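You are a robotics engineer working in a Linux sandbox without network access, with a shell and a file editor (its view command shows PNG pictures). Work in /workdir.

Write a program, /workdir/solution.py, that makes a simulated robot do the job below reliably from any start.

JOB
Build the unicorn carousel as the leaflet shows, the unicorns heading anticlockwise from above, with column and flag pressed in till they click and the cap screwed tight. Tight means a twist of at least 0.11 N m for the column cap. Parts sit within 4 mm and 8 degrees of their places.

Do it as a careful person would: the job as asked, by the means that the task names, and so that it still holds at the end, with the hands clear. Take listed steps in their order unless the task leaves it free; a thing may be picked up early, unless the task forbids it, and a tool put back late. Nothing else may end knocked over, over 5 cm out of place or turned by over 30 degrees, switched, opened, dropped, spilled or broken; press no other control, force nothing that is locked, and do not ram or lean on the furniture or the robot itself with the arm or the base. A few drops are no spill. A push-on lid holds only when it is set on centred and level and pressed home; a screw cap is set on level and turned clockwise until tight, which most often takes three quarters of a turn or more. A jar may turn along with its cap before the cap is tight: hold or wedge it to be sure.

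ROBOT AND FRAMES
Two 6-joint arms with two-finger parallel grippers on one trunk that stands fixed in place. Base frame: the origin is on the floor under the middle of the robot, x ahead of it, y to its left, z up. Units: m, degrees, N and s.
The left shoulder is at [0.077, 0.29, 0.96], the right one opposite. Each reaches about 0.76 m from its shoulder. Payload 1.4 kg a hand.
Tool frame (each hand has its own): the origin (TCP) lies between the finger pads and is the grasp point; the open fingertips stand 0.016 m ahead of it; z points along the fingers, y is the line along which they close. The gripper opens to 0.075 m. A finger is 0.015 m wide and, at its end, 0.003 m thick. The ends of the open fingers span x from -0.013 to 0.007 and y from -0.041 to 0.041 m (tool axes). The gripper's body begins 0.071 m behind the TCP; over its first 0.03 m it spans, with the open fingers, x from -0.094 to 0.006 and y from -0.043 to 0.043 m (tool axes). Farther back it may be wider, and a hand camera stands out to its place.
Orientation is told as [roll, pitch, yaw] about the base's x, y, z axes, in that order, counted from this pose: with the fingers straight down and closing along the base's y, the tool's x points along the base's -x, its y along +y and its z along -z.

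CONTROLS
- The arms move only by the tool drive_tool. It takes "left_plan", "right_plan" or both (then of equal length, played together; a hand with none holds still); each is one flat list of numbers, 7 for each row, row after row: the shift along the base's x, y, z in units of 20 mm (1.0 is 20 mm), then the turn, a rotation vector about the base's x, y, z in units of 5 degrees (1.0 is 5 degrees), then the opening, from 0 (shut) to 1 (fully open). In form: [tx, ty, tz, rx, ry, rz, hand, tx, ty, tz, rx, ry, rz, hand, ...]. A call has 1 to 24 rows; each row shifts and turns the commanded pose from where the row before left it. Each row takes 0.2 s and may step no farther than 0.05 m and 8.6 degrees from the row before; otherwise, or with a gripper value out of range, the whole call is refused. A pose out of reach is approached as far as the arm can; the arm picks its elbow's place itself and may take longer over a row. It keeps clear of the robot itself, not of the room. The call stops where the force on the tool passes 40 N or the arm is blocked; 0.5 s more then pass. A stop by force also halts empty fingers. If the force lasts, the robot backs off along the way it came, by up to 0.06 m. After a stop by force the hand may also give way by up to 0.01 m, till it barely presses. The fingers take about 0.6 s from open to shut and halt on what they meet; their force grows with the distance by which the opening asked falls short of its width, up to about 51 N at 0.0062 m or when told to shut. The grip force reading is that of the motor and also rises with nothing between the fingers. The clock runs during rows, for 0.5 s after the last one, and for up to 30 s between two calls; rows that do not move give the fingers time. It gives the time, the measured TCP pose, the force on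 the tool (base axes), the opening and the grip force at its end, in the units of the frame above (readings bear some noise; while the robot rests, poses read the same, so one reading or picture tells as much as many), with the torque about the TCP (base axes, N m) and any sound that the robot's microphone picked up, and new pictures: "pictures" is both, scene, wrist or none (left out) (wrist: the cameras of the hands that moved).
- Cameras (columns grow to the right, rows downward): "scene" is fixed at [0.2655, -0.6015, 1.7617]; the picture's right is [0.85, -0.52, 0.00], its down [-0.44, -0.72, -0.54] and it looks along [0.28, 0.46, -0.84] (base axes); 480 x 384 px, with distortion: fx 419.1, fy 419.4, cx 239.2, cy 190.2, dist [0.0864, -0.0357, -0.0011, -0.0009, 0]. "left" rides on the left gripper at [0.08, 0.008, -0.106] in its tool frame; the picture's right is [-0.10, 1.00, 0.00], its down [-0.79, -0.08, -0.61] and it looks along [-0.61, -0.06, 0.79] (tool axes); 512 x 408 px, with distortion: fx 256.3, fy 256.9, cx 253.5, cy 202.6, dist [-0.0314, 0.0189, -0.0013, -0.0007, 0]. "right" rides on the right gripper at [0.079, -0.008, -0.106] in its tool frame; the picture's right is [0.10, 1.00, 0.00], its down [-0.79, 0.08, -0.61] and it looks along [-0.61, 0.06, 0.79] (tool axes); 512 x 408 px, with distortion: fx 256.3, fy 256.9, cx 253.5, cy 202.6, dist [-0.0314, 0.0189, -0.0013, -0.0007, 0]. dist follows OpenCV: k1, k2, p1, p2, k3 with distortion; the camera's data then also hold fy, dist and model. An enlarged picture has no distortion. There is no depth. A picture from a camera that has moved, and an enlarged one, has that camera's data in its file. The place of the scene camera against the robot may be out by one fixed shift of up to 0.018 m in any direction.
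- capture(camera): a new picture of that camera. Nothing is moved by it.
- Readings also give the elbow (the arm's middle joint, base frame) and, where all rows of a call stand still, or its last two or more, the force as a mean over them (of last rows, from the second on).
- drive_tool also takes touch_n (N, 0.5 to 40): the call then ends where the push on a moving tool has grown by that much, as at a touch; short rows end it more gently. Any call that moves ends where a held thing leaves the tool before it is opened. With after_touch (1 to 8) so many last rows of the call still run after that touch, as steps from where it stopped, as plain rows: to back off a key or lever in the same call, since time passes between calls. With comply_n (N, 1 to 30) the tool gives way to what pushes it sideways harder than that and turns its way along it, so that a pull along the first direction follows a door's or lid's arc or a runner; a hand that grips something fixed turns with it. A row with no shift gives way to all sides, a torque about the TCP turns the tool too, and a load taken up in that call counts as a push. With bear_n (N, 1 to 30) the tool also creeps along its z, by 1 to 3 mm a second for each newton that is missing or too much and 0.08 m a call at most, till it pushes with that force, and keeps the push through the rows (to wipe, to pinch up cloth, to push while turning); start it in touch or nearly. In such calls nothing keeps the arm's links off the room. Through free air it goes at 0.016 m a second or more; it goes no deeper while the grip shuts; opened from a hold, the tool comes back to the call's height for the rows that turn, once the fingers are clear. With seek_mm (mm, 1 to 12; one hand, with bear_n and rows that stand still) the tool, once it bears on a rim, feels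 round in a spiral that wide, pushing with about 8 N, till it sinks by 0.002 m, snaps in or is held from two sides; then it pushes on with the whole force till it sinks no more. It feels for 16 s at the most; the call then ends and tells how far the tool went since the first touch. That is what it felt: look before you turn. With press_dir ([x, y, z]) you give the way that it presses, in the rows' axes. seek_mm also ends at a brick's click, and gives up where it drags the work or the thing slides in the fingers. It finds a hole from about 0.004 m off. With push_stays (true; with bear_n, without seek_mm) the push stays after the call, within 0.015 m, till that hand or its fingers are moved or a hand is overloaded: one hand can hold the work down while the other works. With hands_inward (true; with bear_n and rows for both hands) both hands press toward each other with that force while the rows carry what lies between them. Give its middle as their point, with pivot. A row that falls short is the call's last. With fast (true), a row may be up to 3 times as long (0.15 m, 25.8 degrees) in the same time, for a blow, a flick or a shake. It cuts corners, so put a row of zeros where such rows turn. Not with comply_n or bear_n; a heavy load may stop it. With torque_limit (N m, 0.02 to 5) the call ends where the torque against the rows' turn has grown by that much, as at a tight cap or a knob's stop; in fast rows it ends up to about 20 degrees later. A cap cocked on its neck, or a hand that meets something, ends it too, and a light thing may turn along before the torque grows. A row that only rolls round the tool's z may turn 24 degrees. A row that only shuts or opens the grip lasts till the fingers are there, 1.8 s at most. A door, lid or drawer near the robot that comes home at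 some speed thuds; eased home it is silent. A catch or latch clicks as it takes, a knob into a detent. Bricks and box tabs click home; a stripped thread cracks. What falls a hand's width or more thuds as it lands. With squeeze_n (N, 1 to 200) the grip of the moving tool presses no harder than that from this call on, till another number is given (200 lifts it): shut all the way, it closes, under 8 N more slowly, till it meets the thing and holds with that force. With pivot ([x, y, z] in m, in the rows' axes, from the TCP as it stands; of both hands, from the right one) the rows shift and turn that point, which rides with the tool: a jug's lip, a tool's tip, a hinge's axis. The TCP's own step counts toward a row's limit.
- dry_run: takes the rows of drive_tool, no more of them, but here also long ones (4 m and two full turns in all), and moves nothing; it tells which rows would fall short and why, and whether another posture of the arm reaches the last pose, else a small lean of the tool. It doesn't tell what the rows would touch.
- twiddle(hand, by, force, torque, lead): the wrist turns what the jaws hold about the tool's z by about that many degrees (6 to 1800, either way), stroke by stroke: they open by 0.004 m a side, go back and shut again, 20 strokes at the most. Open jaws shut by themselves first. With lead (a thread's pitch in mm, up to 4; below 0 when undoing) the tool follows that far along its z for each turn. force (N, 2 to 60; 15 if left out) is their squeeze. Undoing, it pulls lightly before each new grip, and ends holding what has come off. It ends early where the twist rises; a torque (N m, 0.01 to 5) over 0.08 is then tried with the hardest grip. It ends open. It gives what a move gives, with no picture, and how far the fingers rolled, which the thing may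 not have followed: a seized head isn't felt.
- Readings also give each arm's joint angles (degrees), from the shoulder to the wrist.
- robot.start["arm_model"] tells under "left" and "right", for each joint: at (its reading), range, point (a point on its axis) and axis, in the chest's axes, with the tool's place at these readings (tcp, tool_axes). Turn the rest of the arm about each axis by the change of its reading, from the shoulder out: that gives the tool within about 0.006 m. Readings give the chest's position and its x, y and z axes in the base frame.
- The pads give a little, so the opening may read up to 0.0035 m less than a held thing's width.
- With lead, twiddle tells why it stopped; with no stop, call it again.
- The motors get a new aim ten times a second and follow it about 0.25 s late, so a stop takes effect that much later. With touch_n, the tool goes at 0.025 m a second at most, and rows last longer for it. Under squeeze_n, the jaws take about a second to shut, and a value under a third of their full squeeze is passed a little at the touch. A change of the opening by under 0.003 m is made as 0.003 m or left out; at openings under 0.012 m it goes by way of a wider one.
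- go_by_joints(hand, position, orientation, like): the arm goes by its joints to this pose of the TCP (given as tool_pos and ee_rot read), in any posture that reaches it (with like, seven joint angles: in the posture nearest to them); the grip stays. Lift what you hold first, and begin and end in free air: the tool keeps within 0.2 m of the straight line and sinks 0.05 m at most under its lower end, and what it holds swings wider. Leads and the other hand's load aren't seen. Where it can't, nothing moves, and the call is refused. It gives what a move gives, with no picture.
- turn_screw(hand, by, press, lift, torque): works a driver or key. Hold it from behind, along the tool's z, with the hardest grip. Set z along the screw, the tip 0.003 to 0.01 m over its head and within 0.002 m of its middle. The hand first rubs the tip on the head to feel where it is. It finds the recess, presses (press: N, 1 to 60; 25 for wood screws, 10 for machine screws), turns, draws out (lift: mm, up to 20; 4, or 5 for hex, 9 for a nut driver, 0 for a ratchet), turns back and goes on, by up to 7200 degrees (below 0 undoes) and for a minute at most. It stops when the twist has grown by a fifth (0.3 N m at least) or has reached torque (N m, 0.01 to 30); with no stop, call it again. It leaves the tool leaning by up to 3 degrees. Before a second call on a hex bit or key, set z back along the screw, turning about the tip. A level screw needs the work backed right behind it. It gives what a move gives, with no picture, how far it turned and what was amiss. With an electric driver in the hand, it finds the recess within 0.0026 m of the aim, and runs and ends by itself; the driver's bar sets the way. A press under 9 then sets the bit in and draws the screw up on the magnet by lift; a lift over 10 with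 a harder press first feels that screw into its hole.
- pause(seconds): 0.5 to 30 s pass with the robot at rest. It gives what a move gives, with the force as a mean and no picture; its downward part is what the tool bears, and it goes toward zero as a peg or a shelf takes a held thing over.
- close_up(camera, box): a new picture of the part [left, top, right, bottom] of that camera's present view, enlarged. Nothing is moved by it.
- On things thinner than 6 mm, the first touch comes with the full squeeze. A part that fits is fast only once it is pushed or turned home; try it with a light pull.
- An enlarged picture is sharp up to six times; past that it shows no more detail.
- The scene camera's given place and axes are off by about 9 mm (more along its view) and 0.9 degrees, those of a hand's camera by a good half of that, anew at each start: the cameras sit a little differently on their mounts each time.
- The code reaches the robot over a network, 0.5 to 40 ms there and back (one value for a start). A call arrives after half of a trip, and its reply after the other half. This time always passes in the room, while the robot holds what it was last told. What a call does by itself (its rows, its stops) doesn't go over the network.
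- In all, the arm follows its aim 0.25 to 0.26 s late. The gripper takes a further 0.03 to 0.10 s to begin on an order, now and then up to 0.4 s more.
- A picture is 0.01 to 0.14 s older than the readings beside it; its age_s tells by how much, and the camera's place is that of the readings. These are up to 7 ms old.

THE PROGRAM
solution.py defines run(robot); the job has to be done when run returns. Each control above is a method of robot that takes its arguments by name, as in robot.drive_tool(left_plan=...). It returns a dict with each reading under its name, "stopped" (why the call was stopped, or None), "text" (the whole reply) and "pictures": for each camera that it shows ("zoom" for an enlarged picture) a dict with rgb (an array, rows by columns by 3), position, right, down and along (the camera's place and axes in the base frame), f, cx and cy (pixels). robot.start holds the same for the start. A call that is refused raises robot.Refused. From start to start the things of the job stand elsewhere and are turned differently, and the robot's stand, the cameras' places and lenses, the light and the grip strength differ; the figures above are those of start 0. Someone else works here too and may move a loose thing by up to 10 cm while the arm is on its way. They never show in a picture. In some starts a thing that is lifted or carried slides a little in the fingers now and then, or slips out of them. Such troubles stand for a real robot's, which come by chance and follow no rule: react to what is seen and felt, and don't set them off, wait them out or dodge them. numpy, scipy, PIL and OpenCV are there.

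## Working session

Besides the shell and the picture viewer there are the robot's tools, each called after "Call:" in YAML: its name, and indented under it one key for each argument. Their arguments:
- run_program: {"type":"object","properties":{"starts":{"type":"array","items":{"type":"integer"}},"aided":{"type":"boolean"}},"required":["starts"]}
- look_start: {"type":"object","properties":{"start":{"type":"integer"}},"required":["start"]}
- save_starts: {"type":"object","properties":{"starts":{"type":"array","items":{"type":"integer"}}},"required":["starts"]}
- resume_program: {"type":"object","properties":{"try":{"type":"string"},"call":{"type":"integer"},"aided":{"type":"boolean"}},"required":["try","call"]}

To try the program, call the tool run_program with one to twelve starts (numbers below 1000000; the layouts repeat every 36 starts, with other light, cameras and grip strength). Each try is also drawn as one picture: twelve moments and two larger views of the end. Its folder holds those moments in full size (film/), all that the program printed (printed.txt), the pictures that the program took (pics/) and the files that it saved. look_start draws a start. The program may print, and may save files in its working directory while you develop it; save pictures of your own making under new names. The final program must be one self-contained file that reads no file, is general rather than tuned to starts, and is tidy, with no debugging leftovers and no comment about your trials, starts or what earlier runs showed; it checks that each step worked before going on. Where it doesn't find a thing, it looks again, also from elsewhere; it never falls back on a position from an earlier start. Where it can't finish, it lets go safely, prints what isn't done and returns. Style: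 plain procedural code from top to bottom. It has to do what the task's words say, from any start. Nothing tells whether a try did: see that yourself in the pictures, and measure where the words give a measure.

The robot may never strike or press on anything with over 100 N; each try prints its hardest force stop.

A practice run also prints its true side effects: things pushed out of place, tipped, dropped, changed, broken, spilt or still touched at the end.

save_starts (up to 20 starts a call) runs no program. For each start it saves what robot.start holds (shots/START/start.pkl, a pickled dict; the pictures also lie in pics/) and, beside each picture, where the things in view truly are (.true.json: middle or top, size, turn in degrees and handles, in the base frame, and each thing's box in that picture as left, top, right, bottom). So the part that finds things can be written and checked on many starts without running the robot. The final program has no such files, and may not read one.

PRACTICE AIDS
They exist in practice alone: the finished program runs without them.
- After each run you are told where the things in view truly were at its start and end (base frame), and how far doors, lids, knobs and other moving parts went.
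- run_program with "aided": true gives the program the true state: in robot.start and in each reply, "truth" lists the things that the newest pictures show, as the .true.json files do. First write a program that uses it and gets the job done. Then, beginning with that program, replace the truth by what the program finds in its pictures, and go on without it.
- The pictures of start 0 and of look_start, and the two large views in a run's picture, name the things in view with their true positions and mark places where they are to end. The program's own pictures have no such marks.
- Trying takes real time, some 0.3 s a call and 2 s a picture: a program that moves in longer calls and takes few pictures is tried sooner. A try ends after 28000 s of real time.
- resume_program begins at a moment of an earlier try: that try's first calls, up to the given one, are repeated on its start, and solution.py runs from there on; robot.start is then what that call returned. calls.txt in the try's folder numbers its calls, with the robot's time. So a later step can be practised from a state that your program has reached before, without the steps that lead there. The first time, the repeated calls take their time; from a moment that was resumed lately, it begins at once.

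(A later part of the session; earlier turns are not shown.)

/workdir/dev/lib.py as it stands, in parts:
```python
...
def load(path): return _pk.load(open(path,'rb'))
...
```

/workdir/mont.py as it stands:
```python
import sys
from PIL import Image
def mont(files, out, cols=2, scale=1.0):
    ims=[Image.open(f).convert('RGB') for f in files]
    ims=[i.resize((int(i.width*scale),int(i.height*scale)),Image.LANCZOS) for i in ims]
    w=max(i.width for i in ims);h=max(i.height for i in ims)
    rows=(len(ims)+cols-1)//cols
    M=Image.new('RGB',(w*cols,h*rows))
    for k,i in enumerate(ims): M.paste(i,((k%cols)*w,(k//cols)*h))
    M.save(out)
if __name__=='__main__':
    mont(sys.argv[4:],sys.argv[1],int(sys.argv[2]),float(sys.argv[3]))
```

```bash
cd /workdir; cat src/85_turning.py src/50_room.py; cat src/30_motion.py
```

```text
# ------------------------------------------------------------------------ turning about the axis

STEP = 5 * DEG
LEAD = 3.2 * MM / (2 * np.pi)                 # the cap's way down for each radian
TWIST, ENOUGH = 0.165, 0.14                 # N m aimed at and accepted; 0.11 is asked


def arcs(arm, point, opening, obstacles, wanted):
    """The best run of tool poses, STEP apart and anticlockwise, in which the fingertips grip an
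    upright axis at a point; gives its cost, too."""
    headings = bearing(point - arm["root"][:3, 3]) + np.arange(-30, 31) * STEP
    best = (np.inf, None)
    for tilt in np.arange(0, 71, 10) * DEG:
        tools = (shift(*point) @ hand_pose(headings, np.full(len(headings), tilt))
                 @ shift(-3 * MM, 0, -7 * MM))
        joints = solve_joints(arm["root"], tools)
        costs = awkwardness(joints)
        good = np.isfinite(costs)
        costs[good] += crowding(arm, joints[good], opening, obstacles)
        for length in range(3, min(int(abs(wanted) / STEP) + 2, 37)):
            runs = np.lib.stride_tricks.sliding_window_view(costs, length + 1).max(1)
            cost = runs.min() + 0.6 * np.ceil(abs(wanted) / STEP / length - 0.01)
            if cost < best[0]:
                best = (cost, tools[runs.argmin():][:length + 1])
    return best


def stroke(arm, tools):
    """Turn what stands between the jaws along a run of tool poses; gives by how much."""
    set_jaws(arm, 0)
    if not 0.02 < arm["width"] < 0.03:
        raise Trouble("the hand is not holding the column's neck")
    start = tool_now(arm)
    follow(arm, solve_joints(arm["root"], tools[1:]), 0.011, learn=False)
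    angle = difference(tool_now(arm), start)[5]
    say("stroke", arm["side"], dg(angle), mm(arm["width"]), md(difference(tool_now(arm), tools[-1])))  #D
    return angle


def spin_deck(angle):
    """Turn the deck, with all that is on it, by the column's neck."""
    column = things_of("column")[0]
    neck, opening = carry(column["pose"], 146 * MM * UP), 0.042
    arm, (_, tools) = min([(arm, arcs(arm, neck, opening, WORLD["things"], angle)) for arm in WORLD["arms"]],
                          key=lambda pair: pair[1][0])
    if tools is None:
        raise Trouble("the deck cannot be turned")
    tools = tools[::int(np.sign(angle))]
    park(other(arm))
    approach(arm, tools[0], opening, 8)
    glide(arm, tools[0])
    while True:
        run = tools[:round(abs(angle) / STEP) + 1]
        settle(arm, run[0], np.zeros(3), ROUGH, 2)
        turned = stroke(arm, run)
        spin_model(turned)
        angle -= turned
        set_jaws(arm, opening)
        if abs(angle) < 2 * STEP:
            break
        follow(arm, solve_joints(arm["root"], run[::-1][1:]), 0.02)
    draw_back(arm, WORLD["things"])


def rim_grips(arm):
    """Tool poses in which the fingertips pinch the deck's rim from above and below; best first."""
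    around, skew, dip = RANDOM.uniform((0, -25, 10), (360, 25, 25), (4000, 3)).T * DEG
    tools = (things_of("deck")[0]["pose"] @ turn(Z, around) @ shift(75 * MM, 0, 7.5 * MM)
             @ turn(Z, np.pi + skew) @ turn(Y, np.pi / 2 + dip)
             @ turn(Z, RANDOM.choice([-90, 90], len(dip)) * DEG)
             @ shift(-1.5 * MM, 0, (7.5 * np.sin(dip) - 12) * MM))
    joints = solve_joints(arm["root"], tools)
    costs = awkwardness(joints) + 2 * dip + abs(skew)
    good = cheapest(costs, 600)
    costs = costs[good] + crowding(arm, joints[good], 0.028, WORLD["things"])
    return [(costs[i], tools[good[i]]) for i in cheapest(costs, 12)]


def plan_screwing(point):
    """The arm that is to turn the cap, its strokes, and the pose in which the other one holds."""
    best = (np.inf, None, None, None)
    for holder in WORLD["arms"]:
        for cost, tool in rim_grips(holder):
            busy = arm_things(holder, solve_joints(holder["root"], tool))
            more, tools = arcs(other(holder), point, 0.044, WORLD["things"] + [
                {**one, "kind": "arm"} for one in busy], 2 * np.pi)
            if way_out(holder, tool, 0.028, WORLD["things"]) is not None:
                best = min(best, (cost + more, other(holder), tools, tool), key=lambda plan: plan[0])
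    if best[1] is None:
        raise Trouble("the cap cannot be reached for screwing")
    say("screwing", best[1]["side"], f"{best[0]:.1f}", len(best[2]), dg(np.arccos(-best[2][0, 2, 2])))  #D
    return best[1:]


def moment_about(arm, point, count):
    """The mean of some readings of the moment about the upright through a point of the tool."""
    wrenches = [arm["wrench"]]
    for _ in range(count - 1):
        take_readings(WORLD["robot"].pause(seconds=0.5))
        _DBG["calls"] += 1  #D
        wrenches.append(arm["wrench"])
    wrench = np.mean(wrenches, 0)
    return wrench[5] - np.cross(tool_now(arm)[:3, :3] @ point, wrench[:3])[2]


def screw_stroke(arm, tools, press, idle=None):
    """Turn along a run of tool poses, pressing down, till the twist has come up or stays high.

    Gives the twist after each step. The joints' friction shows in the readings, so the idle
    moments of strokes that met no resistance are taken off.
    """
    path = solve_joints(arm["root"], shift(z=-np.arange(len(tools)) * STEP * LEAD) @ tools)
    axis = carry(inv(tools[0]), carry(things_of("cap")[0]["pose"], 9.5 * MM * UP))
    twists, strain = [], []
    for k, way in enumerate(ways_along(path)):
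        give = give_for(arm, path[k + 1], axis, -press * min(k / 2 + 0.5, 1) * UP,
                        -sum(strain[-1:]) * UP)
        drive(arm, [command_for(arm, joints, way) + give
                    for joints in (path[k:k + 2].mean(0), path[k + 1])])
        if idle is None:
            twists.append(moment_about(arm, axis, 2))
            continue
        doubtful = strain or moment_about(arm, axis, 1) - idle[k] > 0.05
        twists.append(moment_about(arm, axis, 5 if doubtful else 1) - idle[k])
        strain = strain + twists[-1:] if twists[-1] > 0.05 else []
        if strain: _DBG.get("tell", lambda *a: 0)(f"  {k} {twists[-1]:.3f}", arm)  #D
        if twists[-1] > TWIST or len(strain) > 7:
            break
    drive(arm, [command_for(arm, path[k + 1], np.zeros(6)) + give * part for part in (0.6, 0.3, 0)])
    say("twists", np.round(1000 * np.array(twists)).astype(int), mm(arm["width"]))  #D
    return np.array(twists)


def screw_cap():
    """Hold the deck by its rim and turn the cap till it takes enough twist."""
    cap = things_of("cap")[0]
    planned = carry(cap["pose"], 6 * MM * UP)
    arm, tools, hold = plan_screwing(planned)
    holder, tools = other(arm), tools[::-1]
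    park(arm)
    approach(holder, hold, 0.028, 15)
    glide(holder, hold)
    settle(holder, hold, 12 * MM * UP, np.r_[MM, MM, 0.6 * MM, [2 * DEG] * 3], 4)
    set_jaws(holder, 0)
    if not 0.01 < holder["width"] < 0.02:
        raise Trouble("the hand is not holding the deck's rim")
    approach(arm, shift(z=6 * MM) @ tools[0], 0.044, 30)
    glide(arm, shift(z=6 * MM) @ tools[0])
    idles, press, turned, twists = [], 3.5, 0, [0]
    while twists[-1] < ENOUGH and press < 7 and turned < 1200 * DEG:
        look(arm, middle_of(cap), alone=True)
        cap["seat"][2, 3] = np.clip(height_of(cap, cap), 149, 156) * MM
        run = shift(*carry(cap["pose"], 9.5 * MM * UP) - planned) @ tools
        say("cap at", mm(cap["seat"][2, 3]), mm(cap["pose"][:3, 3] - carousel()[0]["pose"][:3, 3]))  #D
        settle(arm, run[0], np.zeros(3), ROUGH, 2)
        if not idles:
            idles.append(screw_stroke(arm, run, 0))
            follow(arm, solve_joints(arm["root"], run[::-1]), 0.025)
            continue
        set_jaws(arm, 0)
        if abs(arm["width"] / MM - HOLDS["cap"][0]) > 4:
            raise Trouble("the hand is not holding the cap properly")
        idle = np.mean(idles, 0)
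        twists = screw_stroke(arm, run, press, idle)
        set_jaws(arm, 0.044)
        _DBG.get("tell", lambda *a: 0)("open", arm)  #D
        turned += len(twists) * STEP
        cap["seat"][2, 3] -= len(twists) * STEP * LEAD
        if len(twists) < len(idle):
            press += 1.5
        elif twists[-3:].mean() < 0.04:
            idles.append(idle + twists)
        if twists[-1] < ENOUGH:
            follow(arm, solve_joints(arm["root"], run[len(twists)::-1]), 0.025)
    let_go(arm, cap)
    set_jaws(holder, 0.028)
    draw_back(holder, WORLD["things"])
    if twists[-1] < ENOUGH:
        raise Trouble("the cap does not get tight")
# ------------------------------------------------------------------------------------ clearance

FAR = 0.04
FINGER = joined(*[balls((front, half, z), (back, half, z), radius) for z, front, back, half, radius
                  in [(13.5, 4.5, -4.5, 1.5, 2.5), (8, 4, -10, 2, 3), (1, 3, -17, 2.5, 4),
                      (-8, 2, -26, 3.5, 5), (-19, 1, -37, 5.5, 6.5), (-31, -1, -49, 8, 9),
                      (-45, -3, -64, 10, 11), (-60, -4, -84, 12, 13)]],
                balls((3, 9, -26), (3, 22, -63), 5.5))["balls"]
PALM = joined(balls((-4, -28, -76), (-4, 28, -76), 11),
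              *[balls((-2, y, -76), (-86, y, -76), 9) for y in (-36, 36)],
              *[balls((-14, y, -86), (-76, y, -84), 17) for y in (-28, 0, 28)],
              balls((-44, 0, -110), (-44, 0, -180), 31), balls((-5, 0, -113), (60, 0, -115), 10),
              balls((87, 0, -115), (87, 0, -115), 24))["balls"]
IN_VIEW = 2 * len(FINGER) + 33
LINK_BALLS = [(3, joined(balls((0, 0, 0), (0, 0, 0), 42), balls((-70, 0, 74), (-50, 0, 74), 38))),
              (2, joined(balls((-60, 0, 60), (-60, 0, 220), 38))),
              (1, joined(balls((0, 0, 110), (0, 0, 264), 48)))]
ARM_SOLIDS = [(6, joined(box((-96, -62, -98), (8, 62, -30)), box((-50, -48, -30), (8, 48, 17)),
                         rod(31, -200, -95, (-44, 0)), box((-20, -8, -122), (70, 8, -106)),
                         rod(24, -135, -95, (87, 0)))),
              (3, joined(box((-100, -35, -38), (38, 35, 108)))),
              (2, joined(box((-95, -36, -40), (30, 36, 80)), rod(36, 60, 245, (-60, 0)))),
              (1, joined(rod(45, -40, 300)))]


def hand_balls(opening):
    """Spheres (x, y, z, radius) that fill the hand; the camera's come last."""
    sides = np.repeat([1, -1, 0], [len(FINGER), len(FINGER), len(PALM)])[:, None] * [0, 0.5, 0, 0]
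    return np.r_[FINGER, FINGER * [1, -1, 1, 1], PALM] + np.multiply.outer(opening, sides)


def arm_balls(arm, joints, opening):
    frames = link_frames(arm["root"], joints)
    groups = [(6, hand_balls(opening))] + [(link, shape["balls"]) for link, shape in LINK_BALLS]
    return np.concatenate([moved_balls(frames[..., link, :, :], rows) for link, rows in groups], -2)


def moved_balls(pose, rows):
    centres = carry(pose, rows[..., :3])
    return np.concatenate([centres, np.broadcast_to(rows[..., 3:], centres.shape[:-1] + (1,))], -1)


def arm_things(arm, joints=None):
    """The arm as obstacles for the other one."""
    frames = link_frames(arm["root"], posture(arm) if joints is None else joints)
    return [{"shape": shape, "pose": frames[link], "berth": 0.02} for link, shape in ARM_SOLIDS]


def gaps(spheres, obstacles, floor=TABLE):
    """The least distance, up to FAR, from each set of spheres to the table and the obstacles."""
    flat = spheres.reshape(-1, 4)
    order = np.argsort(flat[:, 2] - flat[:, 3])
    centres, radii = flat[order, :3], flat[order, 3]
    lows = centres[:, 2] - radii
    least = np.minimum(lows - floor, FAR)
    for thing in obstacles:
        pose, shape, berth = thing["pose"], thing["shape"], thing.get("berth", 0)
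        middle, span = middle_of(thing), shape["radius"] + berth + FAR
        count = np.searchsorted(lows, middle[2] + span)
        apart = centres[:count] - middle
        near = np.flatnonzero(np.einsum("ij,ij->i", apart, apart) < (span + radii[:count]) ** 2)
        if not len(near):
            continue
        local = (centres[near] - pose[:3, 3]) @ pose[:3, :3]
        for solid in shape["solids"]:
            x, y, z = (abs(local - solid[:3]) - solid[3:6]).T
            side = (np.hypot(np.maximum(x, 0), np.maximum(y, 0))
                    + np.minimum(np.maximum(x, y), 0) - solid[6])
            distance = (np.hypot(np.maximum(side, 0), np.maximum(z, 0))
                        + np.minimum(np.maximum(side, z), 0))
            least[near] = np.minimum(least[near], distance - radii[near] - berth)
    result = np.empty(len(flat))
    result[order] = least
    return result.reshape(spheres.shape[:-1]).min(-1)


def own_gap(arm, joints):
    """The distance from the hand's body to the same arm's upper arm."""
    frames = link_frames(arm["root"], joints)
    x, y, z = np.moveaxis(carry(inv(frames[:, 1]) @ frames[:, 6], PALM[:, :3]), -1, 0)
    return (np.sqrt(x * x + y * y + (z - np.clip(z, 0, 0.264)) ** 2) - PALM[:, 3]).min(-1) - 0.05


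def room(arm, joints, obstacles=None):
    """The clearance of the arm, and of what it holds, at these postures."""
    if obstacles is None:
        obstacles = all_but(arm["held"]) + arm_things(other(arm))
    spheres = arm_balls(arm, joints, arm["width"])
    if arm["held"]:
        load = moved_balls(tool_pose(arm["root"], joints) @ arm["grip"],
                           arm["held"]["shape"]["balls"])
        spheres = np.concatenate([spheres, load], -2)
    return np.minimum(gaps(spheres, obstacles), own_gap(arm, joints))


def free_way(arm, start, end):
    """Whether the straight way between two postures is clear; near tight ends less room will do."""
    distance = 0.45 * abs(end - start).max()
    part = np.linspace(0, 1, int(distance / 0.012) + 2)
    rooms = room(arm, start + part[:, None] * (end - start))
    needed = np.minimum(rooms[0] + 0.12 * distance * part, rooms[-1] + 0.12 * distance * (1 - part))
    return bool((rooms > np.minimum(needed - 2 * MM, 0.022)).all())


def escape(arm, joints):
    """Small steps that lead from a posture in a tight spot out into the open."""
    path, gap = [joints], room(arm, joints[None])[0]
    for _ in range(20):
        if gap > 0.026:
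            break
        tool = tool_pose(arm["root"], path[-1])
        size = np.clip(gap, 5 * MM, 0.015) * np.repeat([1, 2], 3)
        steps = np.r_[np.c_[RANDOM.normal(0, 1, (60, 3)), np.zeros((60, 3))], RANDOM.normal(0, 1, (60, 6))]
        options = solve_joints(arm["root"], np.array([nudged(tool, step) for step in unit(steps) * size]))
        options = options[leeway(options) > min(leeway(path[-1]), 0)]
        rooms = np.r_[room(arm, options), gap]
        if rooms.argmax() < len(options):
            path, gap = path + [options[rooms.argmax()]], rooms.max()
    return path


def join_up(arm, start, goal):
    """A clear path between two postures in the open, or None: paths grow from both ends."""
    if free_way(arm, start, goal):
        return [start, goal]
    grown = [[start]], [[goal]]
    for number, spread in enumerate(np.repeat([10, 20, 35, 20, 45, 20, 45], 2) * DEG):
        own, far = grown[number % 2], grown[1 - number % 2]
        tips, aims = [np.array([path[-1] for path in paths]) for paths in (own, far)]
        stops = RANDOM.choice(tips, 120)
        rise = shift(*RANDOM.uniform((-0.08, -0.05, 0), (0.03, 0.05, 0.16), (30, 3)).T)
        stops[:30] = solve_joints(arm["root"], rise @ tool_pose(arm["root"], stops[:30]))
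        stops[30:] += (RANDOM.uniform(0, 0.7, (90, 1)) * (RANDOM.choice(aims, 90) - stops[30:])
                       + RANDOM.normal(0, spread, (90, 6)))
        stops = stops[leeway(stops) > 0]
        stops = stops[room(arm, stops) > 0.028]
        for stop in sorted(stops, key=lambda stop: norm(stop - start) + norm(stop - goal))[:24]:
            path = own[norm(tips - stop, axis=1).argmin()]
            if free_way(arm, path[-1], stop):
                own.append(path + [stop])
                for i in norm(aims - stop, axis=1).argsort()[:2]:
                    if free_way(arm, stop, aims[i]):
                        return (own[-1] + far[i][::-1])[::1 - 2 * (number % 2)]
    return None


def find_way(arm, goal):
    """A clear path to a posture, or None."""
    away, back = escape(arm, posture(arm)), escape(arm, goal)
    between = join_up(arm, away[-1], back[-1])
    if between is None:
        return None
    path = away[:-1] + between + back[::-1][1:]
    for i in range(len(path) - 2, 0, -1):
        if free_way(arm, path[i - 1], path[i + 1]):
            del path[i]
    return path[1:]


def travel(arm, goal):
    path = find_way(arm, goal)
    if path is None:
        raise Trouble(f"no clear way for the {arm['side']} arm")
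    follow(arm, path)
# --------------------------------------------------------------------------------------- motion

def take_readings(reply):
    for arm in WORLD["arms"]:
        joints = read_joints(arm, reply)
        arm["slack"] = np.clip(arm["slack"] + (joints - arm["read"]) / arm["play"], -1, 1)
        arm["read"] = joints
        arm["width"] = reply[arm["side"] + "_grip_width"]
        arm["wrench"] = np.r_[reply[arm["side"] + "_force"], reply[arm["side"] + "_moment"]]
        if arm["held"]:
            arm["held"].update(pose=tool_now(arm) @ arm["grip"], squash=squash_in(arm))
    WORLD["clicked"] |= "snap" in reply.get("text", "")
    WORLD["reply"] = reply  #D


def squash_in(arm):
    """How the jaws press a thin-walled part out of shape, in its own frame."""
    thing = arm["held"]
    narrow = (arm["width"] / MM + 0.8) / HOLDS[thing["kind"]][0] if thing["kind"] in THIN else 1
    narrow = np.clip(narrow, 0.7, 1)
    frame = standing(thing["shape"]["middle"], arm["grip"][1, :3], UP + 0.01)
    return frame @ np.diag([narrow ** -0.28, narrow ** -0.28, narrow, 1]) @ inv(frame)


def drive(arm, commands, **options):
    """Send joint commands, a row or more for each, and give the wrist time to come to rest."""
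    if np.isnan(commands).any():
        raise Trouble(f"a place is out of the {arm['side']} arm's reach")
    joints = [arm["command"]]
    for command in list(commands) + [commands[-1]] * 2:
        step = difference(*tool_pose(arm["stand"], np.array([command, joints[-1]])))
        count = int(max(norm(step[:3]) / 0.04, norm(step[3:]) / (7 * DEG),
                        abs(command - joints[-1]).max() / (9 * DEG))) + 1
        joints.extend(np.linspace(joints[-1], command, count + 1)[1:])
    poses = tool_pose(arm["stand"], np.array(joints))
    steps = difference(poses[1:], poses[:-1]) / np.repeat([0.02, 5 * DEG], 3)
    rows = np.c_[steps, np.full(len(steps), arm["opening"] / JAW)]
    for first in range(0, len(rows), 24):
        plan = rows[first:first + 24]
        reply = WORLD["robot"].drive_tool(**{arm["side"] + "_plan": plan.ravel().tolist()},
                                          **options)
        arm["command"] = joints[first + len(plan)]
        take_readings(reply)
        trace(arm, plan, reply)  #D
        if reply["stopped"]:
            arm["command"] = arm["read"].copy()
            raise Stopped(f"the {arm['side']} arm was stopped: {reply['stopped']}")


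def lag_for(arm, way):
    """How far the command has to lead joints that move this way (+1 or -1), or rest (0)."""
    return arm["lag"].mean(0) + way * (arm["lag"][1] - arm["lag"][0]) / 2


def give_for(arm, joints, point, force, torque=(0, 0, 0)):
    """How far the command has to lead the joints to put a force on a point of the tool."""
    frames = link_frames(arm["root"], joints)
    torques = np.r_[force, torque] @ jacobian(frames, carry(frames[6], point))
    return torques * (1 / STIFFNESS + arm["sag"])


def load_for(arm, joints):
    weight = WEIGHTS.get(arm["held"]["kind"], 0) if arm["held"] else 0
    return give_for(arm, joints, np.zeros(3), weight * UP) if weight else 0


def command_for(arm, joints, way):
    return joints - bent(arm, joints) + arm["play"] * way + lag_for(arm, way) + load_for(arm, joints)


def learn_lag(arm, way):
    """Update the lags of the joints that have just come to rest after moving this way."""
    lag = arm["command"] - arm["read"] - load_for(arm, posture(arm))
    error = np.clip(lag - lag_for(arm, way), -DEG, DEG) * abs(way)
    _DBG.setdefault("lags", []).append((arm["side"], arm["read"], way, lag, bool(arm["held"])))  #D
    arm["lag"] += error * np.array([0.35 - 0.15 * way, 0.35 + 0.15 * way])


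def ways_along(path):
    """Which way each joint has last moved, at each of a path's postures after the first."""
    anchor, ways = path[0], [np.zeros(6)]
    for joints in path[1:]:
        moving = abs(joints - anchor) > 0.2 * DEG
        ways.append(np.where(moving, np.sign(joints - anchor), ways[-1]))
        anchor = np.where(moving, joints, anchor)
    return ways[1:]


def follow(arm, path, pace=0.035, learn=True):
    """Move through the postures of a path, gently at both ends; pace is the longest row."""
    path = np.vstack([posture(arm), path])
    if np.isnan(path).any():
        raise Trouble(f"a way is out of the {arm['side']} arm's reach")
    hops = difference(*[tool_pose(arm["root"], ends) for ends in (path[1:], path[:-1])])
    lengths = np.maximum(norm(hops[:, :3], axis=1), 0.3 * abs(np.diff(path, axis=0)).max(1))
    marks = np.r_[0, np.cumsum(lengths + 1e-9)]
    count = int(marks[-1] / pace) + 3
    speed = np.minimum(np.minimum(np.arange(count) + 0.8, np.arange(count)[::-1] + 0.4), 2)
    where = np.cumsum(speed) / speed.sum() * marks[-1]
    rows = np.stack([np.interp(where, marks, column) for column in path.T], 1)
    ways = ways_along([path[0], *rows])
    drive(arm, [command_for(arm, row, way) for row, way in zip(rows, ways)])
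    if learn:
        learn_lag(arm, ways[-1] * (ways[-1] * (path[-1] - rows[len(rows) // 2]) > 0.7 * DEG))


def line(arm, start, end):
    """The postures along a straight line between two tool poses."""
    step = difference(end, start)
    count = int(max(norm(step[:3]) / 0.01, norm(step[3:]) / (4 * DEG))) + 2
    poses = np.array([nudged(start, step * part) for part in np.linspace(0, 1, count)])
    joints = solve_joints(arm["root"], poses)
    if leeway(joints).min() < -3.5 * DEG:
        raise Trouble("a straight move is out of reach")
    return joints


def glide(arm, goal, pace=0.012, learn=True):
    follow(arm, line(arm, tool_now(arm), goal)[1:], pace, learn)


def settle(arm, goal, point, tolerance, tries=8):
    """Bring a point that rides on the tool precisely to where the goal pose puts it.

    Sticking joints cannot make small steps and stop with some scatter. So as few joints as
    will do are moved, each from a little way off, until the readings are within the tolerance
    (three shifts and three turns in the base frame's axes).
    """
    for _ in range(tries):
        joints = posture(arm)
        frames = link_frames(arm["root"], joints)
        here = frames[6] @ shift(*point)
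        error = difference(goal @ shift(*point), here) / tolerance
        if abs(error).max() < 1:
            return
        effect = jacobian(frames, here[:3, 3])
        scaled = effect / np.asarray(tolerance)[:, None]
        options = []
        for chosen in np.array(list(itertools.product((0, 1), repeat=6))[1:]):
            part = scaled * chosen
            change = np.linalg.solve(part.T @ part + np.eye(6) / (4 * DEG) ** 2, part.T @ error)
            cost = norm(error - part @ change) ** 2 + norm(part * SCATTER) ** 2
            options.append((cost, change, chosen))
        _, change, chosen = min(options, key=lambda option: option[0])
        short = abs(change) < 0.6 * DEG
        rising = short & (abs(effect[2]) > 0.1)
        way = np.where(rising, -np.sign(effect[2]), np.sign(change)) * chosen
        end = command_for(arm, joints + change, way)
        start = np.where(short, command_for(arm, joints + change - way * 0.7 * DEG, -way),
                         command_for(arm, joints, way))
        start = np.where(chosen, start, end)
        drive(arm, [start] * (1 + short[chosen > 0].any())
              + [start + (end - start) * part for part in (0.45, 0.75, 0.92, 1)])
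        if _DBG.get("settle"): say("    e", md(error * tolerance), "want", dg(change), "miss", dg(posture(arm) - joints - change), "lag", dg(arm["command"] - arm["read"]))  #D
        arm["slack"] = np.where(chosen, way, arm["slack"])
        learn_lag(arm, way)


def set_jaws(arm, opening, **options):
    arm["opening"] = float(np.clip(opening, 0, JAW))
    drive(arm, [arm["command"]], **options)
```

```bash
cd /workdir; cat src/40_shapes.py | sed -n 1,110p; ls dev | head -100
```

```text
# --------------------------------------------------------------------------------------- shapes

def lathe(profile, at=(0, 0), hides=True):
    """A turned surface. Rows are r, z and, with a 0, that no edge shows there; up the outside."""
    rows = np.array([(*row, 1)[:3] for row in profile], float)
    points, centres = rows[:, :2] * MM, np.tile(np.array(at) * MM, (len(rows), 1))
    normals = unit(np.diff(points, axis=0)[:, ::-1] * [1, -1])
    outward = unit(np.r_[normals[:1], normals[1:] + normals[:-1], normals[-1:]])
    return {"faces": list(np.c_[centres[1:], points[:-1], points[1:]]) if hides else [],
            "rims": list(np.c_[centres, points, outward][(rows[:, 2] > 0) & (rows[:, 0] > 0)])}


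def prism(corners, half, pose=np.eye(4), parts=("lines", "blocks")):
    """A plate with its corners (x, z) anticlockwise; it has edges and, if convex, hides things."""
    flat = np.array(corners, float)
    front, back = [carry(pose, np.insert(flat, 1, y, axis=1) * MM) for y in (-half, half)]
    ahead = np.roll(front, -1, axis=0)
    across = unit(back[0] - front[0])
    normals = np.r_[unit(np.cross(across, ahead - front)), [-across, across]]
    levels = np.sum(normals * np.r_[front, front[:1], back[:1]], axis=1)
    lines = np.r_[np.c_[front, ahead], np.c_[back, np.roll(back, -1, axis=0)], np.c_[front, back]]
    made = {"lines": list(lines), "blocks": [np.c_[normals, levels]]}
    return {part: made[part] for part in parts}


def rod(radius, low, high, at=(0, 0)):
    """A cylinder to keep clear of: middle, half sizes of its core, and radius."""
    return {"solids": [np.array([*at, (low + high) / 2, 0, 0, (high - low) / 2, radius]) * MM]}


def box(low, high):
    """A box to keep clear of."""
    low, high = np.array(low), np.array(high)
    return {"solids": [np.r_[(low + high) / 2, (high - low) / 2, 0] * MM]}


def plank(low, high):
    """A box that also has an outline."""
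    corners = [(low[0], low[2]), (high[0], low[2]), (high[0], high[2]), (low[0], high[2])]
    middle = shift(y=(low[1] + high[1]) / 2 * MM)
    return {**prism(corners, (high[1] - low[1]) / 2, middle), **box(low, high)}


def circle(radius, height, count=12):
    angles = np.arange(count) * 2 * np.pi / count
    return np.c_[radius * np.cos(angles), radius * np.sin(angles), np.full(count, height)]


def square(half, height):
    points = circle(1, 0, 32)
    return points * half / abs(points).max(1, keepdims=True) + [0, 0, height]


def lattice(*axes):
    return np.array(list(itertools.product(*axes)), float)


def balls(start, end, radius):
    """A row of spheres that stands for something that is moved."""
    count = int(np.ceil(norm(np.subtract(end, start)) / (1.4 * radius))) + 1
    return {"balls": list(np.c_[np.linspace(start, end, count), np.full(count, radius)] * MM)}


def hoop(span, height, radius):
    centres = circle(span, height, int(5 * span / radius) + 1)
    return {"balls": list(np.insert(centres, 3, radius, axis=1) * MM)}


def painted(colour, *points):
    """Points that show this colour from wherever they are seen."""
    return {"paint": [(colour, np.vstack(points) * MM)]}


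def corners_of(solid):
    """Points that span a box or a cylinder."""
    if solid[6]:
        return solid[:3] + np.r_[circle(solid[6], -solid[5], 16), circle(solid[6], solid[5], 16)]
    return solid[:3] + solid[3:6] * lattice(*[(-1, 1)] * 3)


def joined(*pieces, **more):
    shape = {key: [row for piece in pieces for row in piece.get(key, [])]
             for key in ("faces", "rims", "lines", "blocks", "solids", "balls", "paint")}
    shape["balls"] = np.reshape(shape["balls"], (-1, 4))
    if shape["solids"]:
        corners = np.vstack([corners_of(solid) for solid in shape["solids"]])
        middle = (corners.min(0) + corners.max(0)) / 2
        shape.update(corners=corners, middle=middle, radius=norm(corners - middle, axis=1).max(),
                     height=corners[:, 2].max())
    return {**shape, **more}


def new_thing(kind, pose):
    thing = {"kind": kind, "shape": SHAPES[kind], "pose": pose, "lean": np.eye(4),
             "squash": np.eye(4),
             "placed": False, "sure": False}
    WORLD["things"].append(thing)
    return thing


def middle_of(thing):
    return carry(thing["pose"], thing["shape"]["middle"])


def things_of(*kinds):
    return [thing for thing in WORLD["things"] if thing["kind"] in kinds]


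def all_but(*things):
    return [thing for thing in WORLD["things"] if not any(thing is one for one in things)]
__pycache__
cal.pkl
cal1.py
cal2.py
cal3.py
cal4.py
debug.py
ed.py
f1.py
f2.py
f3.py
f4.py
fit.py
fits.py
kin.py
lib.py
log.txt
meas.py
o1.py
o2.py
o3.py
o4.py
o5.py
old_join.py
pfit.py
plot.py
rect.py
show.py
sv.py
t_cal.py
t_common.py
t_parts.py
t_survey.py
t_x.py
t_y.py
```

```bash
cd /workdir; cat src/10_poses.py src/20_arm.py; ls runs/019_start5/pics | sed -n 1,12p; grep -n flag runs/019_start5/log.txt
```

```text
"""Build the unicorn carousel with two soft arms and their hand cameras.

The arms are first calibrated on the carousel's base. Every part is found by its colour and then
located by fitting its outline. Grasps and paths are sampled and checked against a model of the
table. While one hand brings a part to its place the other one watches, so that each fit is
aimed from two views. Poses are 4 x 4 matrices in the base frame; the tables of shapes are in mm.
"""
import itertools
from collections import namedtuple

import cv2
import numpy as np
from numpy.linalg import inv, norm
from scipy.optimize import least_squares
from scipy.spatial.transform import Rotation

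MM = 0.001
DEG = np.pi / 180
TABLE = 0.74
UP = np.array([0.0, 0.0, 1.0])
X, Y, Z = 0, 1, 2
RANDOM = np.random.default_rng(0)
WORLD = {"robot": None, "arms": [], "things": [], "built": [], "clicked": False}


class Trouble(Exception):
    """A step did not work out; it may be tried again."""


class Stopped(Trouble):
    """The robot ended a move early."""


# ---------------------------------------------------------------------------------------- poses

def shift(x=0.0, y=0.0, z=0.0):
    """Translations; like the other pose functions it takes arrays, too."""
    offset = np.stack(np.broadcast_arrays(x, y, z), -1)
    pose = np.tile(np.eye(4), offset.shape[:-1] + (1, 1))
    pose[..., :3, 3] = offset
    return pose


def turn(axis, angle):
    pose = shift(np.zeros_like(angle))
    i, j = (axis + 1) % 3, (axis + 2) % 3
    pose[..., i, i] = pose[..., j, j] = np.cos(angle)
    pose[..., j, i] = np.sin(angle)
    pose[..., i, j] = -np.sin(angle)
    return pose


def twist(vector):
    """The pose for a translation and a rotation vector."""
    pose = shift(*vector[:3])
    pose[:3, :3] = Rotation.from_rotvec(vector[3:]).as_matrix()
    return pose


def difference(pose, origin):
    """Translation and rotation vector from origin to pose, in the base frame's axes."""
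    spin = pose[..., :3, :3] @ np.swapaxes(origin[..., :3, :3], -1, -2)
    return np.concatenate([pose[..., :3, 3] - origin[..., :3, 3],
                           Rotation.from_matrix(spin).as_rotvec()], -1)


def nudged(pose, step):
    """The pose moved by a step as difference() tells it."""
    moved = twist(step) @ pose
    moved[:3, 3] = pose[:3, 3] + step[:3]
    return moved


def carry(pose, points):
    return np.asarray(points) @ np.swapaxes(pose[..., :3, :3], -1, -2) + (
        pose[..., :3, 3] if np.ndim(points) == 1 else pose[..., None, :3, 3])


def unit(vectors):
    return vectors / (norm(vectors, axis=-1, keepdims=True) + 1e-12)


def standing(point, axis=UP, front=(1.0, 0.01, 0.02)):
    """The pose at point with its z along axis and its x as near to front as can be."""
    axis = unit(np.asarray(axis, float))
    side = unit(np.cross(axis, front))
    pose = shift(*point)
    pose[:3, :3] = np.c_[np.cross(side, axis), side, axis]
    return pose


def bearing(vector):
    return np.arctan2(vector[..., 1], vector[..., 0])


def wrapped(angle, period=2 * np.pi):
    return (angle + period / 2) % period - period / 2


def lean(pose, axis=UP):
    return np.arccos(np.clip(pose[..., :3, 2] @ axis, -1, 1))


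def hand_pose(heading, tilt):
    """Fingers down, then tipped forward along the heading; the camera is on the near side."""
    return turn(Z, heading) @ turn(Y, np.pi - tilt)
# ------------------------------------------------------------------------------------ arm model

JOINT_AXES = (Z, Y, Y, Y, X, Z)
JOINT_STEPS = [shift(*step) for step in [
    (0, 0, 0), (0.02, 0, 0), (0, 0, 0.264), (-0.06, 0, 0.245), (0, 0, 0.074), (0, 0, 0)]]
TOOL_STEP = np.array([0.044, 0.0, 0.1663])
LOWEST = np.array([-143, -80, 26, -83, -83, -113]) * DEG
HIGHEST = np.array([143, 112, 165, 83, 83, 113]) * DEG
LINK_MASSES = [(1, 1.4, (0, 0, 0.13)), (2, 1.0, (-0.05, 0, 0.12)), (3, 0.45, (0, 0, 0.05)),
               (4, 0.35, (0, 0, 0.02)), (5, 0.65, (0, 0, 0.07))]
STIFFNESS = np.array([80, 80, 80, 20, 10, 10])                      # N m per radian
FRICTION = np.array([0.35, 1.1, 0.7, 0.75, 0.5, 0.55]) * DEG        # lag behind the command
SCATTER = np.array([0.1, 0.18, 0.16, 0.15, 0.16, 0.15]) * DEG       # of where a joint stops
SAG = np.array([0, 0.05, 0, 0.35, 0.9, 0]) * DEG                    # per N m, unseen by the motors
PLAY = np.array([0.16, 0.05, 0.03, 0.04, 0.08, 0.07]) * DEG
JAW = 0.075


def link_frames(root, joints):
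    """The frames of the six links and of the tool."""
    frames = [root]
    for i, axis in enumerate(JOINT_AXES):
        frames.append(frames[-1] @ JOINT_STEPS[i] @ turn(axis, joints[..., i]))
    return np.stack(frames[1:] + [frames[-1] @ shift(*TOOL_STEP)], -3)


def tool_pose(root, joints):
    return link_frames(root, joints)[..., 6, :, :]


def solve_joints(root, tool):
    """Joint angles for tool poses; NaN where they are out of reach."""
    wrist = inv(root) @ tool @ shift(*-TOOL_STEP)
    swing = bearing(wrist[..., :3, 3])
    flat = turn(Z, -swing) @ wrist
    pitch = wrapped(np.arctan2(flat[..., 0, 2], flat[..., 2, 2]) - np.pi / 2) + np.pi / 2
    out = flat[..., 0, 3] - 0.02 - 0.074 * np.sin(pitch)
    high = flat[..., 2, 3] - 0.074 * np.cos(pitch)
    upper, fore = 0.264, np.hypot(0.06, 0.245)
    cosine = (out ** 2 + high ** 2 - upper ** 2 - fore ** 2) / (2 * upper * fore)
    bend = np.arccos(np.where(abs(cosine) <= 1, cosine, np.nan))
    shoulder = np.arctan2(out, high) - np.arctan2(fore * np.sin(bend), upper + fore * cosine)
    elbow = bend + np.arctan2(0.06, 0.245)
    return np.stack([swing, shoulder, elbow, pitch - shoulder - elbow,
                     np.arcsin(np.clip(-flat[..., 1, 2], -1, 1)),
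                     np.arctan2(flat[..., 1, 0], flat[..., 1, 1])], -1)


def leeway(joints):
    """How far the joints are from the ends of their ranges; negative if out of reach."""
    return np.nan_to_num(np.minimum(joints - LOWEST, HIGHEST - joints), nan=-1).min(-1)


def jacobian(frames, point):
    """How a point that rides on the tool shifts and turns with each joint."""
    axes = np.stack([frames[..., i, :3, axis] for i, axis in enumerate(JOINT_AXES)], -2)
    shifts = np.cross(axes, point[..., None, :] - frames[..., :6, :3, 3])
    return np.swapaxes(np.concatenate([shifts, axes], -1), -1, -2)


def weight_torques(joints):
    frames = link_frames(np.eye(4), joints)
    return sum(-9.81 * mass * jacobian(frames, carry(frames[..., link, :, :], centre))[..., 2, :]
               * (np.arange(6) <= link) for link, mass, centre in LINK_MASSES)


def bent(arm, joints):
    """By how much the links stand off from what the motors read."""
    return arm["offset"] + arm["sag"] * weight_torques(joints)


def posture(arm):
    return arm["read"] + bent(arm, arm["read"]) - arm["play"] * arm["slack"]


def tool_now(arm):
    return tool_pose(arm["root"], posture(arm))


def other(arm):
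    return next(one for one in WORLD["arms"] if one is not arm)


def read_tool(reply, side):
    pose = shift(*reply[side + "_tool_pos"])
    pose[:3, :3] = Rotation.from_euler("xyz", reply[side + "_ee_rot"], degrees=True).as_matrix()
    return pose @ turn(Y, np.pi)


def read_joints(arm, reply):
    """The motors' angles, refined by the tool pose, which is told with more digits."""
    told, flip = np.array(reply[arm["side"] + "_joint angles"]), -arm["sign"]
    joints = np.array([flip * told[0], told[1], told[3], told[4],
                       flip * (told[5] - 90), flip * told[6]]) * DEG
    frames = link_frames(arm["stand"], joints)
    scale = np.repeat([0.1 * MM, 0.1 * DEG, 0.1 * DEG, 0.1 * DEG], 3)
    matrix = np.r_[jacobian(frames, frames[6, :3, 3]), np.eye(6)] / scale[:, None]
    error = np.r_[difference(read_tool(reply, arm["side"]), frames[6]), np.zeros(6)] / scale
    return joints + np.linalg.lstsq(matrix, error, rcond=None)[0]


def new_arm(side, sign, start):
    picture = start["pictures"][side]
    camera = standing(picture["position"], picture["along"], picture["right"])
    mount = inv(read_tool(start, side)) @ camera
    stand = shift(0.06, 0.3 * sign, 0.96)
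    arm = {"side": side, "sign": sign, "stand": stand, "root": stand, "mount": mount,
           "given mount": mount, "offset": np.zeros(6), "sag": SAG, "play": PLAY,
           "slack": np.zeros(6), "lag": np.array([-FRICTION, FRICTION]), "opening": JAW,
           "width": JAW, "held": None, "grip": np.eye(4), "grey": np.full(3, 125, np.float32),
           "lens": {key: picture[key] for key in ("f", "cx", "cy")},
           "size": np.array(picture["rgb"].shape[1::-1])}
    arm["read"] = read_joints(arm, start)
    arm["command"] = arm["read"].copy()
    return arm
000_left.json
000_left.png
000_right.json
000_right.png
000_scene.json
000_scene.png
005_zoom.json
005_zoom.png
009_zoom.json
009_zoom.png
011_zoom.json
011_zoom.png
15:[125|313] recognise flag share 0.24 colours 0.50 [ 440.4 -434.2  757.3] lean 90.9 moved 37.3
16:[130|325] recognise flag share 0.75 colours 0.88 [607.  116.9 747. ] lean 101.5 moved 1.1
```

```bash
cd /workdir; ls runs/019_start5/pics | grep -E "^(12|13).*png"; python3 mont.py /tmp/a.png 3 1 runs/019_start5/pics/128_zoom.png runs/019_start5/pics/130_zoom.png shots/5/pics/000_scene.png; for s in $(seq 0 19); do python3 - <<EOF
import json
d=json.load(open('/workdir/shots/$s/pics/000_scene.true.json'))
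L=d['things'] if isinstance(d,dict) else d
D={t['name']:t for t in L}
f=D.get('roof flag');b=D.get('carousel base')
print($s, f and (f['centre'],f.get('yaw'),f.get('tilt')), b and b['centre'])
EOF
done
```

```text
121_zoom.png
125_zoom.png
128_zoom.png
132_zoom.png
135_zoom.png
139_zoom.png
0 None [0.592, -0.027, 0.763]
1 None [0.593, 0.006, 0.763]
2 None [0.52, -0.035, 0.763]
3 None [0.374, -0.037, 0.763]
4 None [0.495, 0.124, 0.763]
5 None [0.47, -0.022, 0.763]
6 None [0.39, 0.0, 0.763]
7 None [0.531, 0.02, 0.763]
8 None [0.55, 0.011, 0.763]
9 None [0.463, -0.008, 0.763]
10 None [0.43, 0.024, 0.763]
11 None [0.408, 0.065, 0.763]
12 None [0.44, 0.05, 0.763]
13 None [0.427, -0.037, 0.763]
14 None [0.488, 0.08, 0.763]
15 None [0.37, 0.115, 0.763]
16 None [0.421, 0.021, 0.763]
17 None [0.47, -0.051, 0.763]
18 None [0.359, -0.103, 0.763]
19 None [0.561, -0.001, 0.763]Traceback (most recent call last):
  File "/workdir/mont.py", line 12, in <module>
    mont(sys.argv[4:],sys.argv[1],int(sys.argv[2]),float(sys.argv[3]))
    ~~~~^^^^^^^^^^^^^^^^^^^^^^^^^^^^^^^^^^^^^^^^^^^^^^^^^^^^^^^^^^^^^^
  File "/workdir/mont.py", line 4, in mont
    ims=[Image.open(f).convert('RGB') for f in files]
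         ~~~~~~~~~~^^^
    fp = builtins.open(filename, "rb")
FileNotFoundError: [Errno 2] No such file or directory: 'runs/019_start5/pics/130_zoom.png'
```

View /tmp/a.png

```text
The path /tmp/a.png does not exist. Please provide a valid path.
```

```bash
cd /workdir; python3 mont.py /tmp/a.png 3 1 runs/019_start5/pics/125_zoom.png runs/019_start5/pics/128_zoom.png shots/5/pics/000_scene.png; python3 -c "
import json
d=json.load(open('/workdir/shots/5/pics/000_scene.true.json'))
L=d['things'] if isinstance(d,dict) else d
for t in L: print(t['name'],t['centre'],t.get('yaw'),t.get('tilt'))
"
```

```text
carousel base [0.47, -0.022, 0.763] -72.0 0
bearing disc [0.449, -0.552, 0.745] 178.0 0
carousel deck [0.598, -0.414, 0.764] 131.0 0
carousel pole [0.427, -0.277, 0.811] -90.0 2
long straw [0.625, -0.027, 0.76] -78.0 0
foam unicorn [0.382, 0.332, 0.779] 175.0 0
carousel pole [0.427, -0.327, 0.811] -90.0 2
short straw [0.625, -0.132, 0.749] 160.0 0
foam unicorn [0.377, 0.282, 0.779] 175.0 0
carousel pole [0.427, -0.377, 0.811] -90.0 2
long straw [0.437, -0.454, 0.769] 39.0 0
foam unicorn [0.372, 0.232, 0.779] 175.0 0
carousel pole [0.427, -0.427, 0.811] -90.0 2
short straw [0.401, -0.173, 0.749] -17.0 0
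foam unicorn [0.367, 0.182, 0.779] 175.0 0
striped canopy [0.582, 0.334, 0.774] -23.0 5
```

View /tmp/a.png

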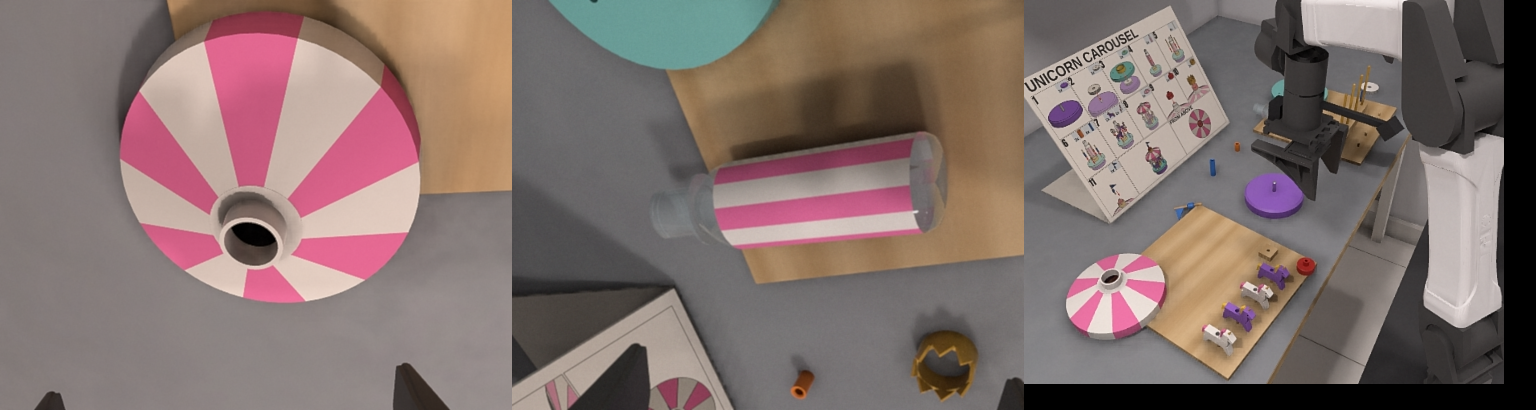

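```bash
cd /workdir; ls runs/019_start5/pics | grep png | tr '\n' ' ' | tail -c 500; cat runs/019_start5/calls.txt | sed -n 120,135p
```

```text
m.png 069_zoom.png 072_zoom.png 074_zoom.png 078_zoom.png 080_zoom.png 083_zoom.png 087_zoom.png 090_zoom.png 093_zoom.png 096_zoom.png 099_zoom.png 103_zoom.png 108_zoom.png 112_zoom.png 114_zoom.png 118_zoom.png 121_zoom.png 125_zoom.png 128_zoom.png 132_zoom.png 135_zoom.png 139_zoom.png 142_zoom.png 145_zoom.png 148_zoom.png 151_zoom.png 154_zoom.png 156_zoom.png 159_zoom.png 161_zoom.png 165_zoom.png 168_zoom.png 172_zoom.png 174_zoom.png 177_zoom.png 180_zoom.png 183_zoom.png 185_zoom.png 120 303.0 s drive_tool
121 303.1 s close_up
122 308.8 s drive_tool
123 308.9 s close_up
124 313.3 s drive_tool
125 313.3 s close_up
126 317.0 s drive_tool
127 321.4 s drive_tool
128 321.5 s close_up
129 324.6 s drive_tool
130 324.7 s close_up
131 328.8 s drive_tool
132 332.6 s drive_tool
133 332.6 s close_up
134 338.1 s drive_tool
135 339.0 s drive_tool
```

```bash
cd /workdir; python3 mont.py /tmp/a.png 2 1.3 runs/019_start5/pics/156_zoom.png runs/019_start5/pics/159_zoom.png
```

```text
(no output)
```

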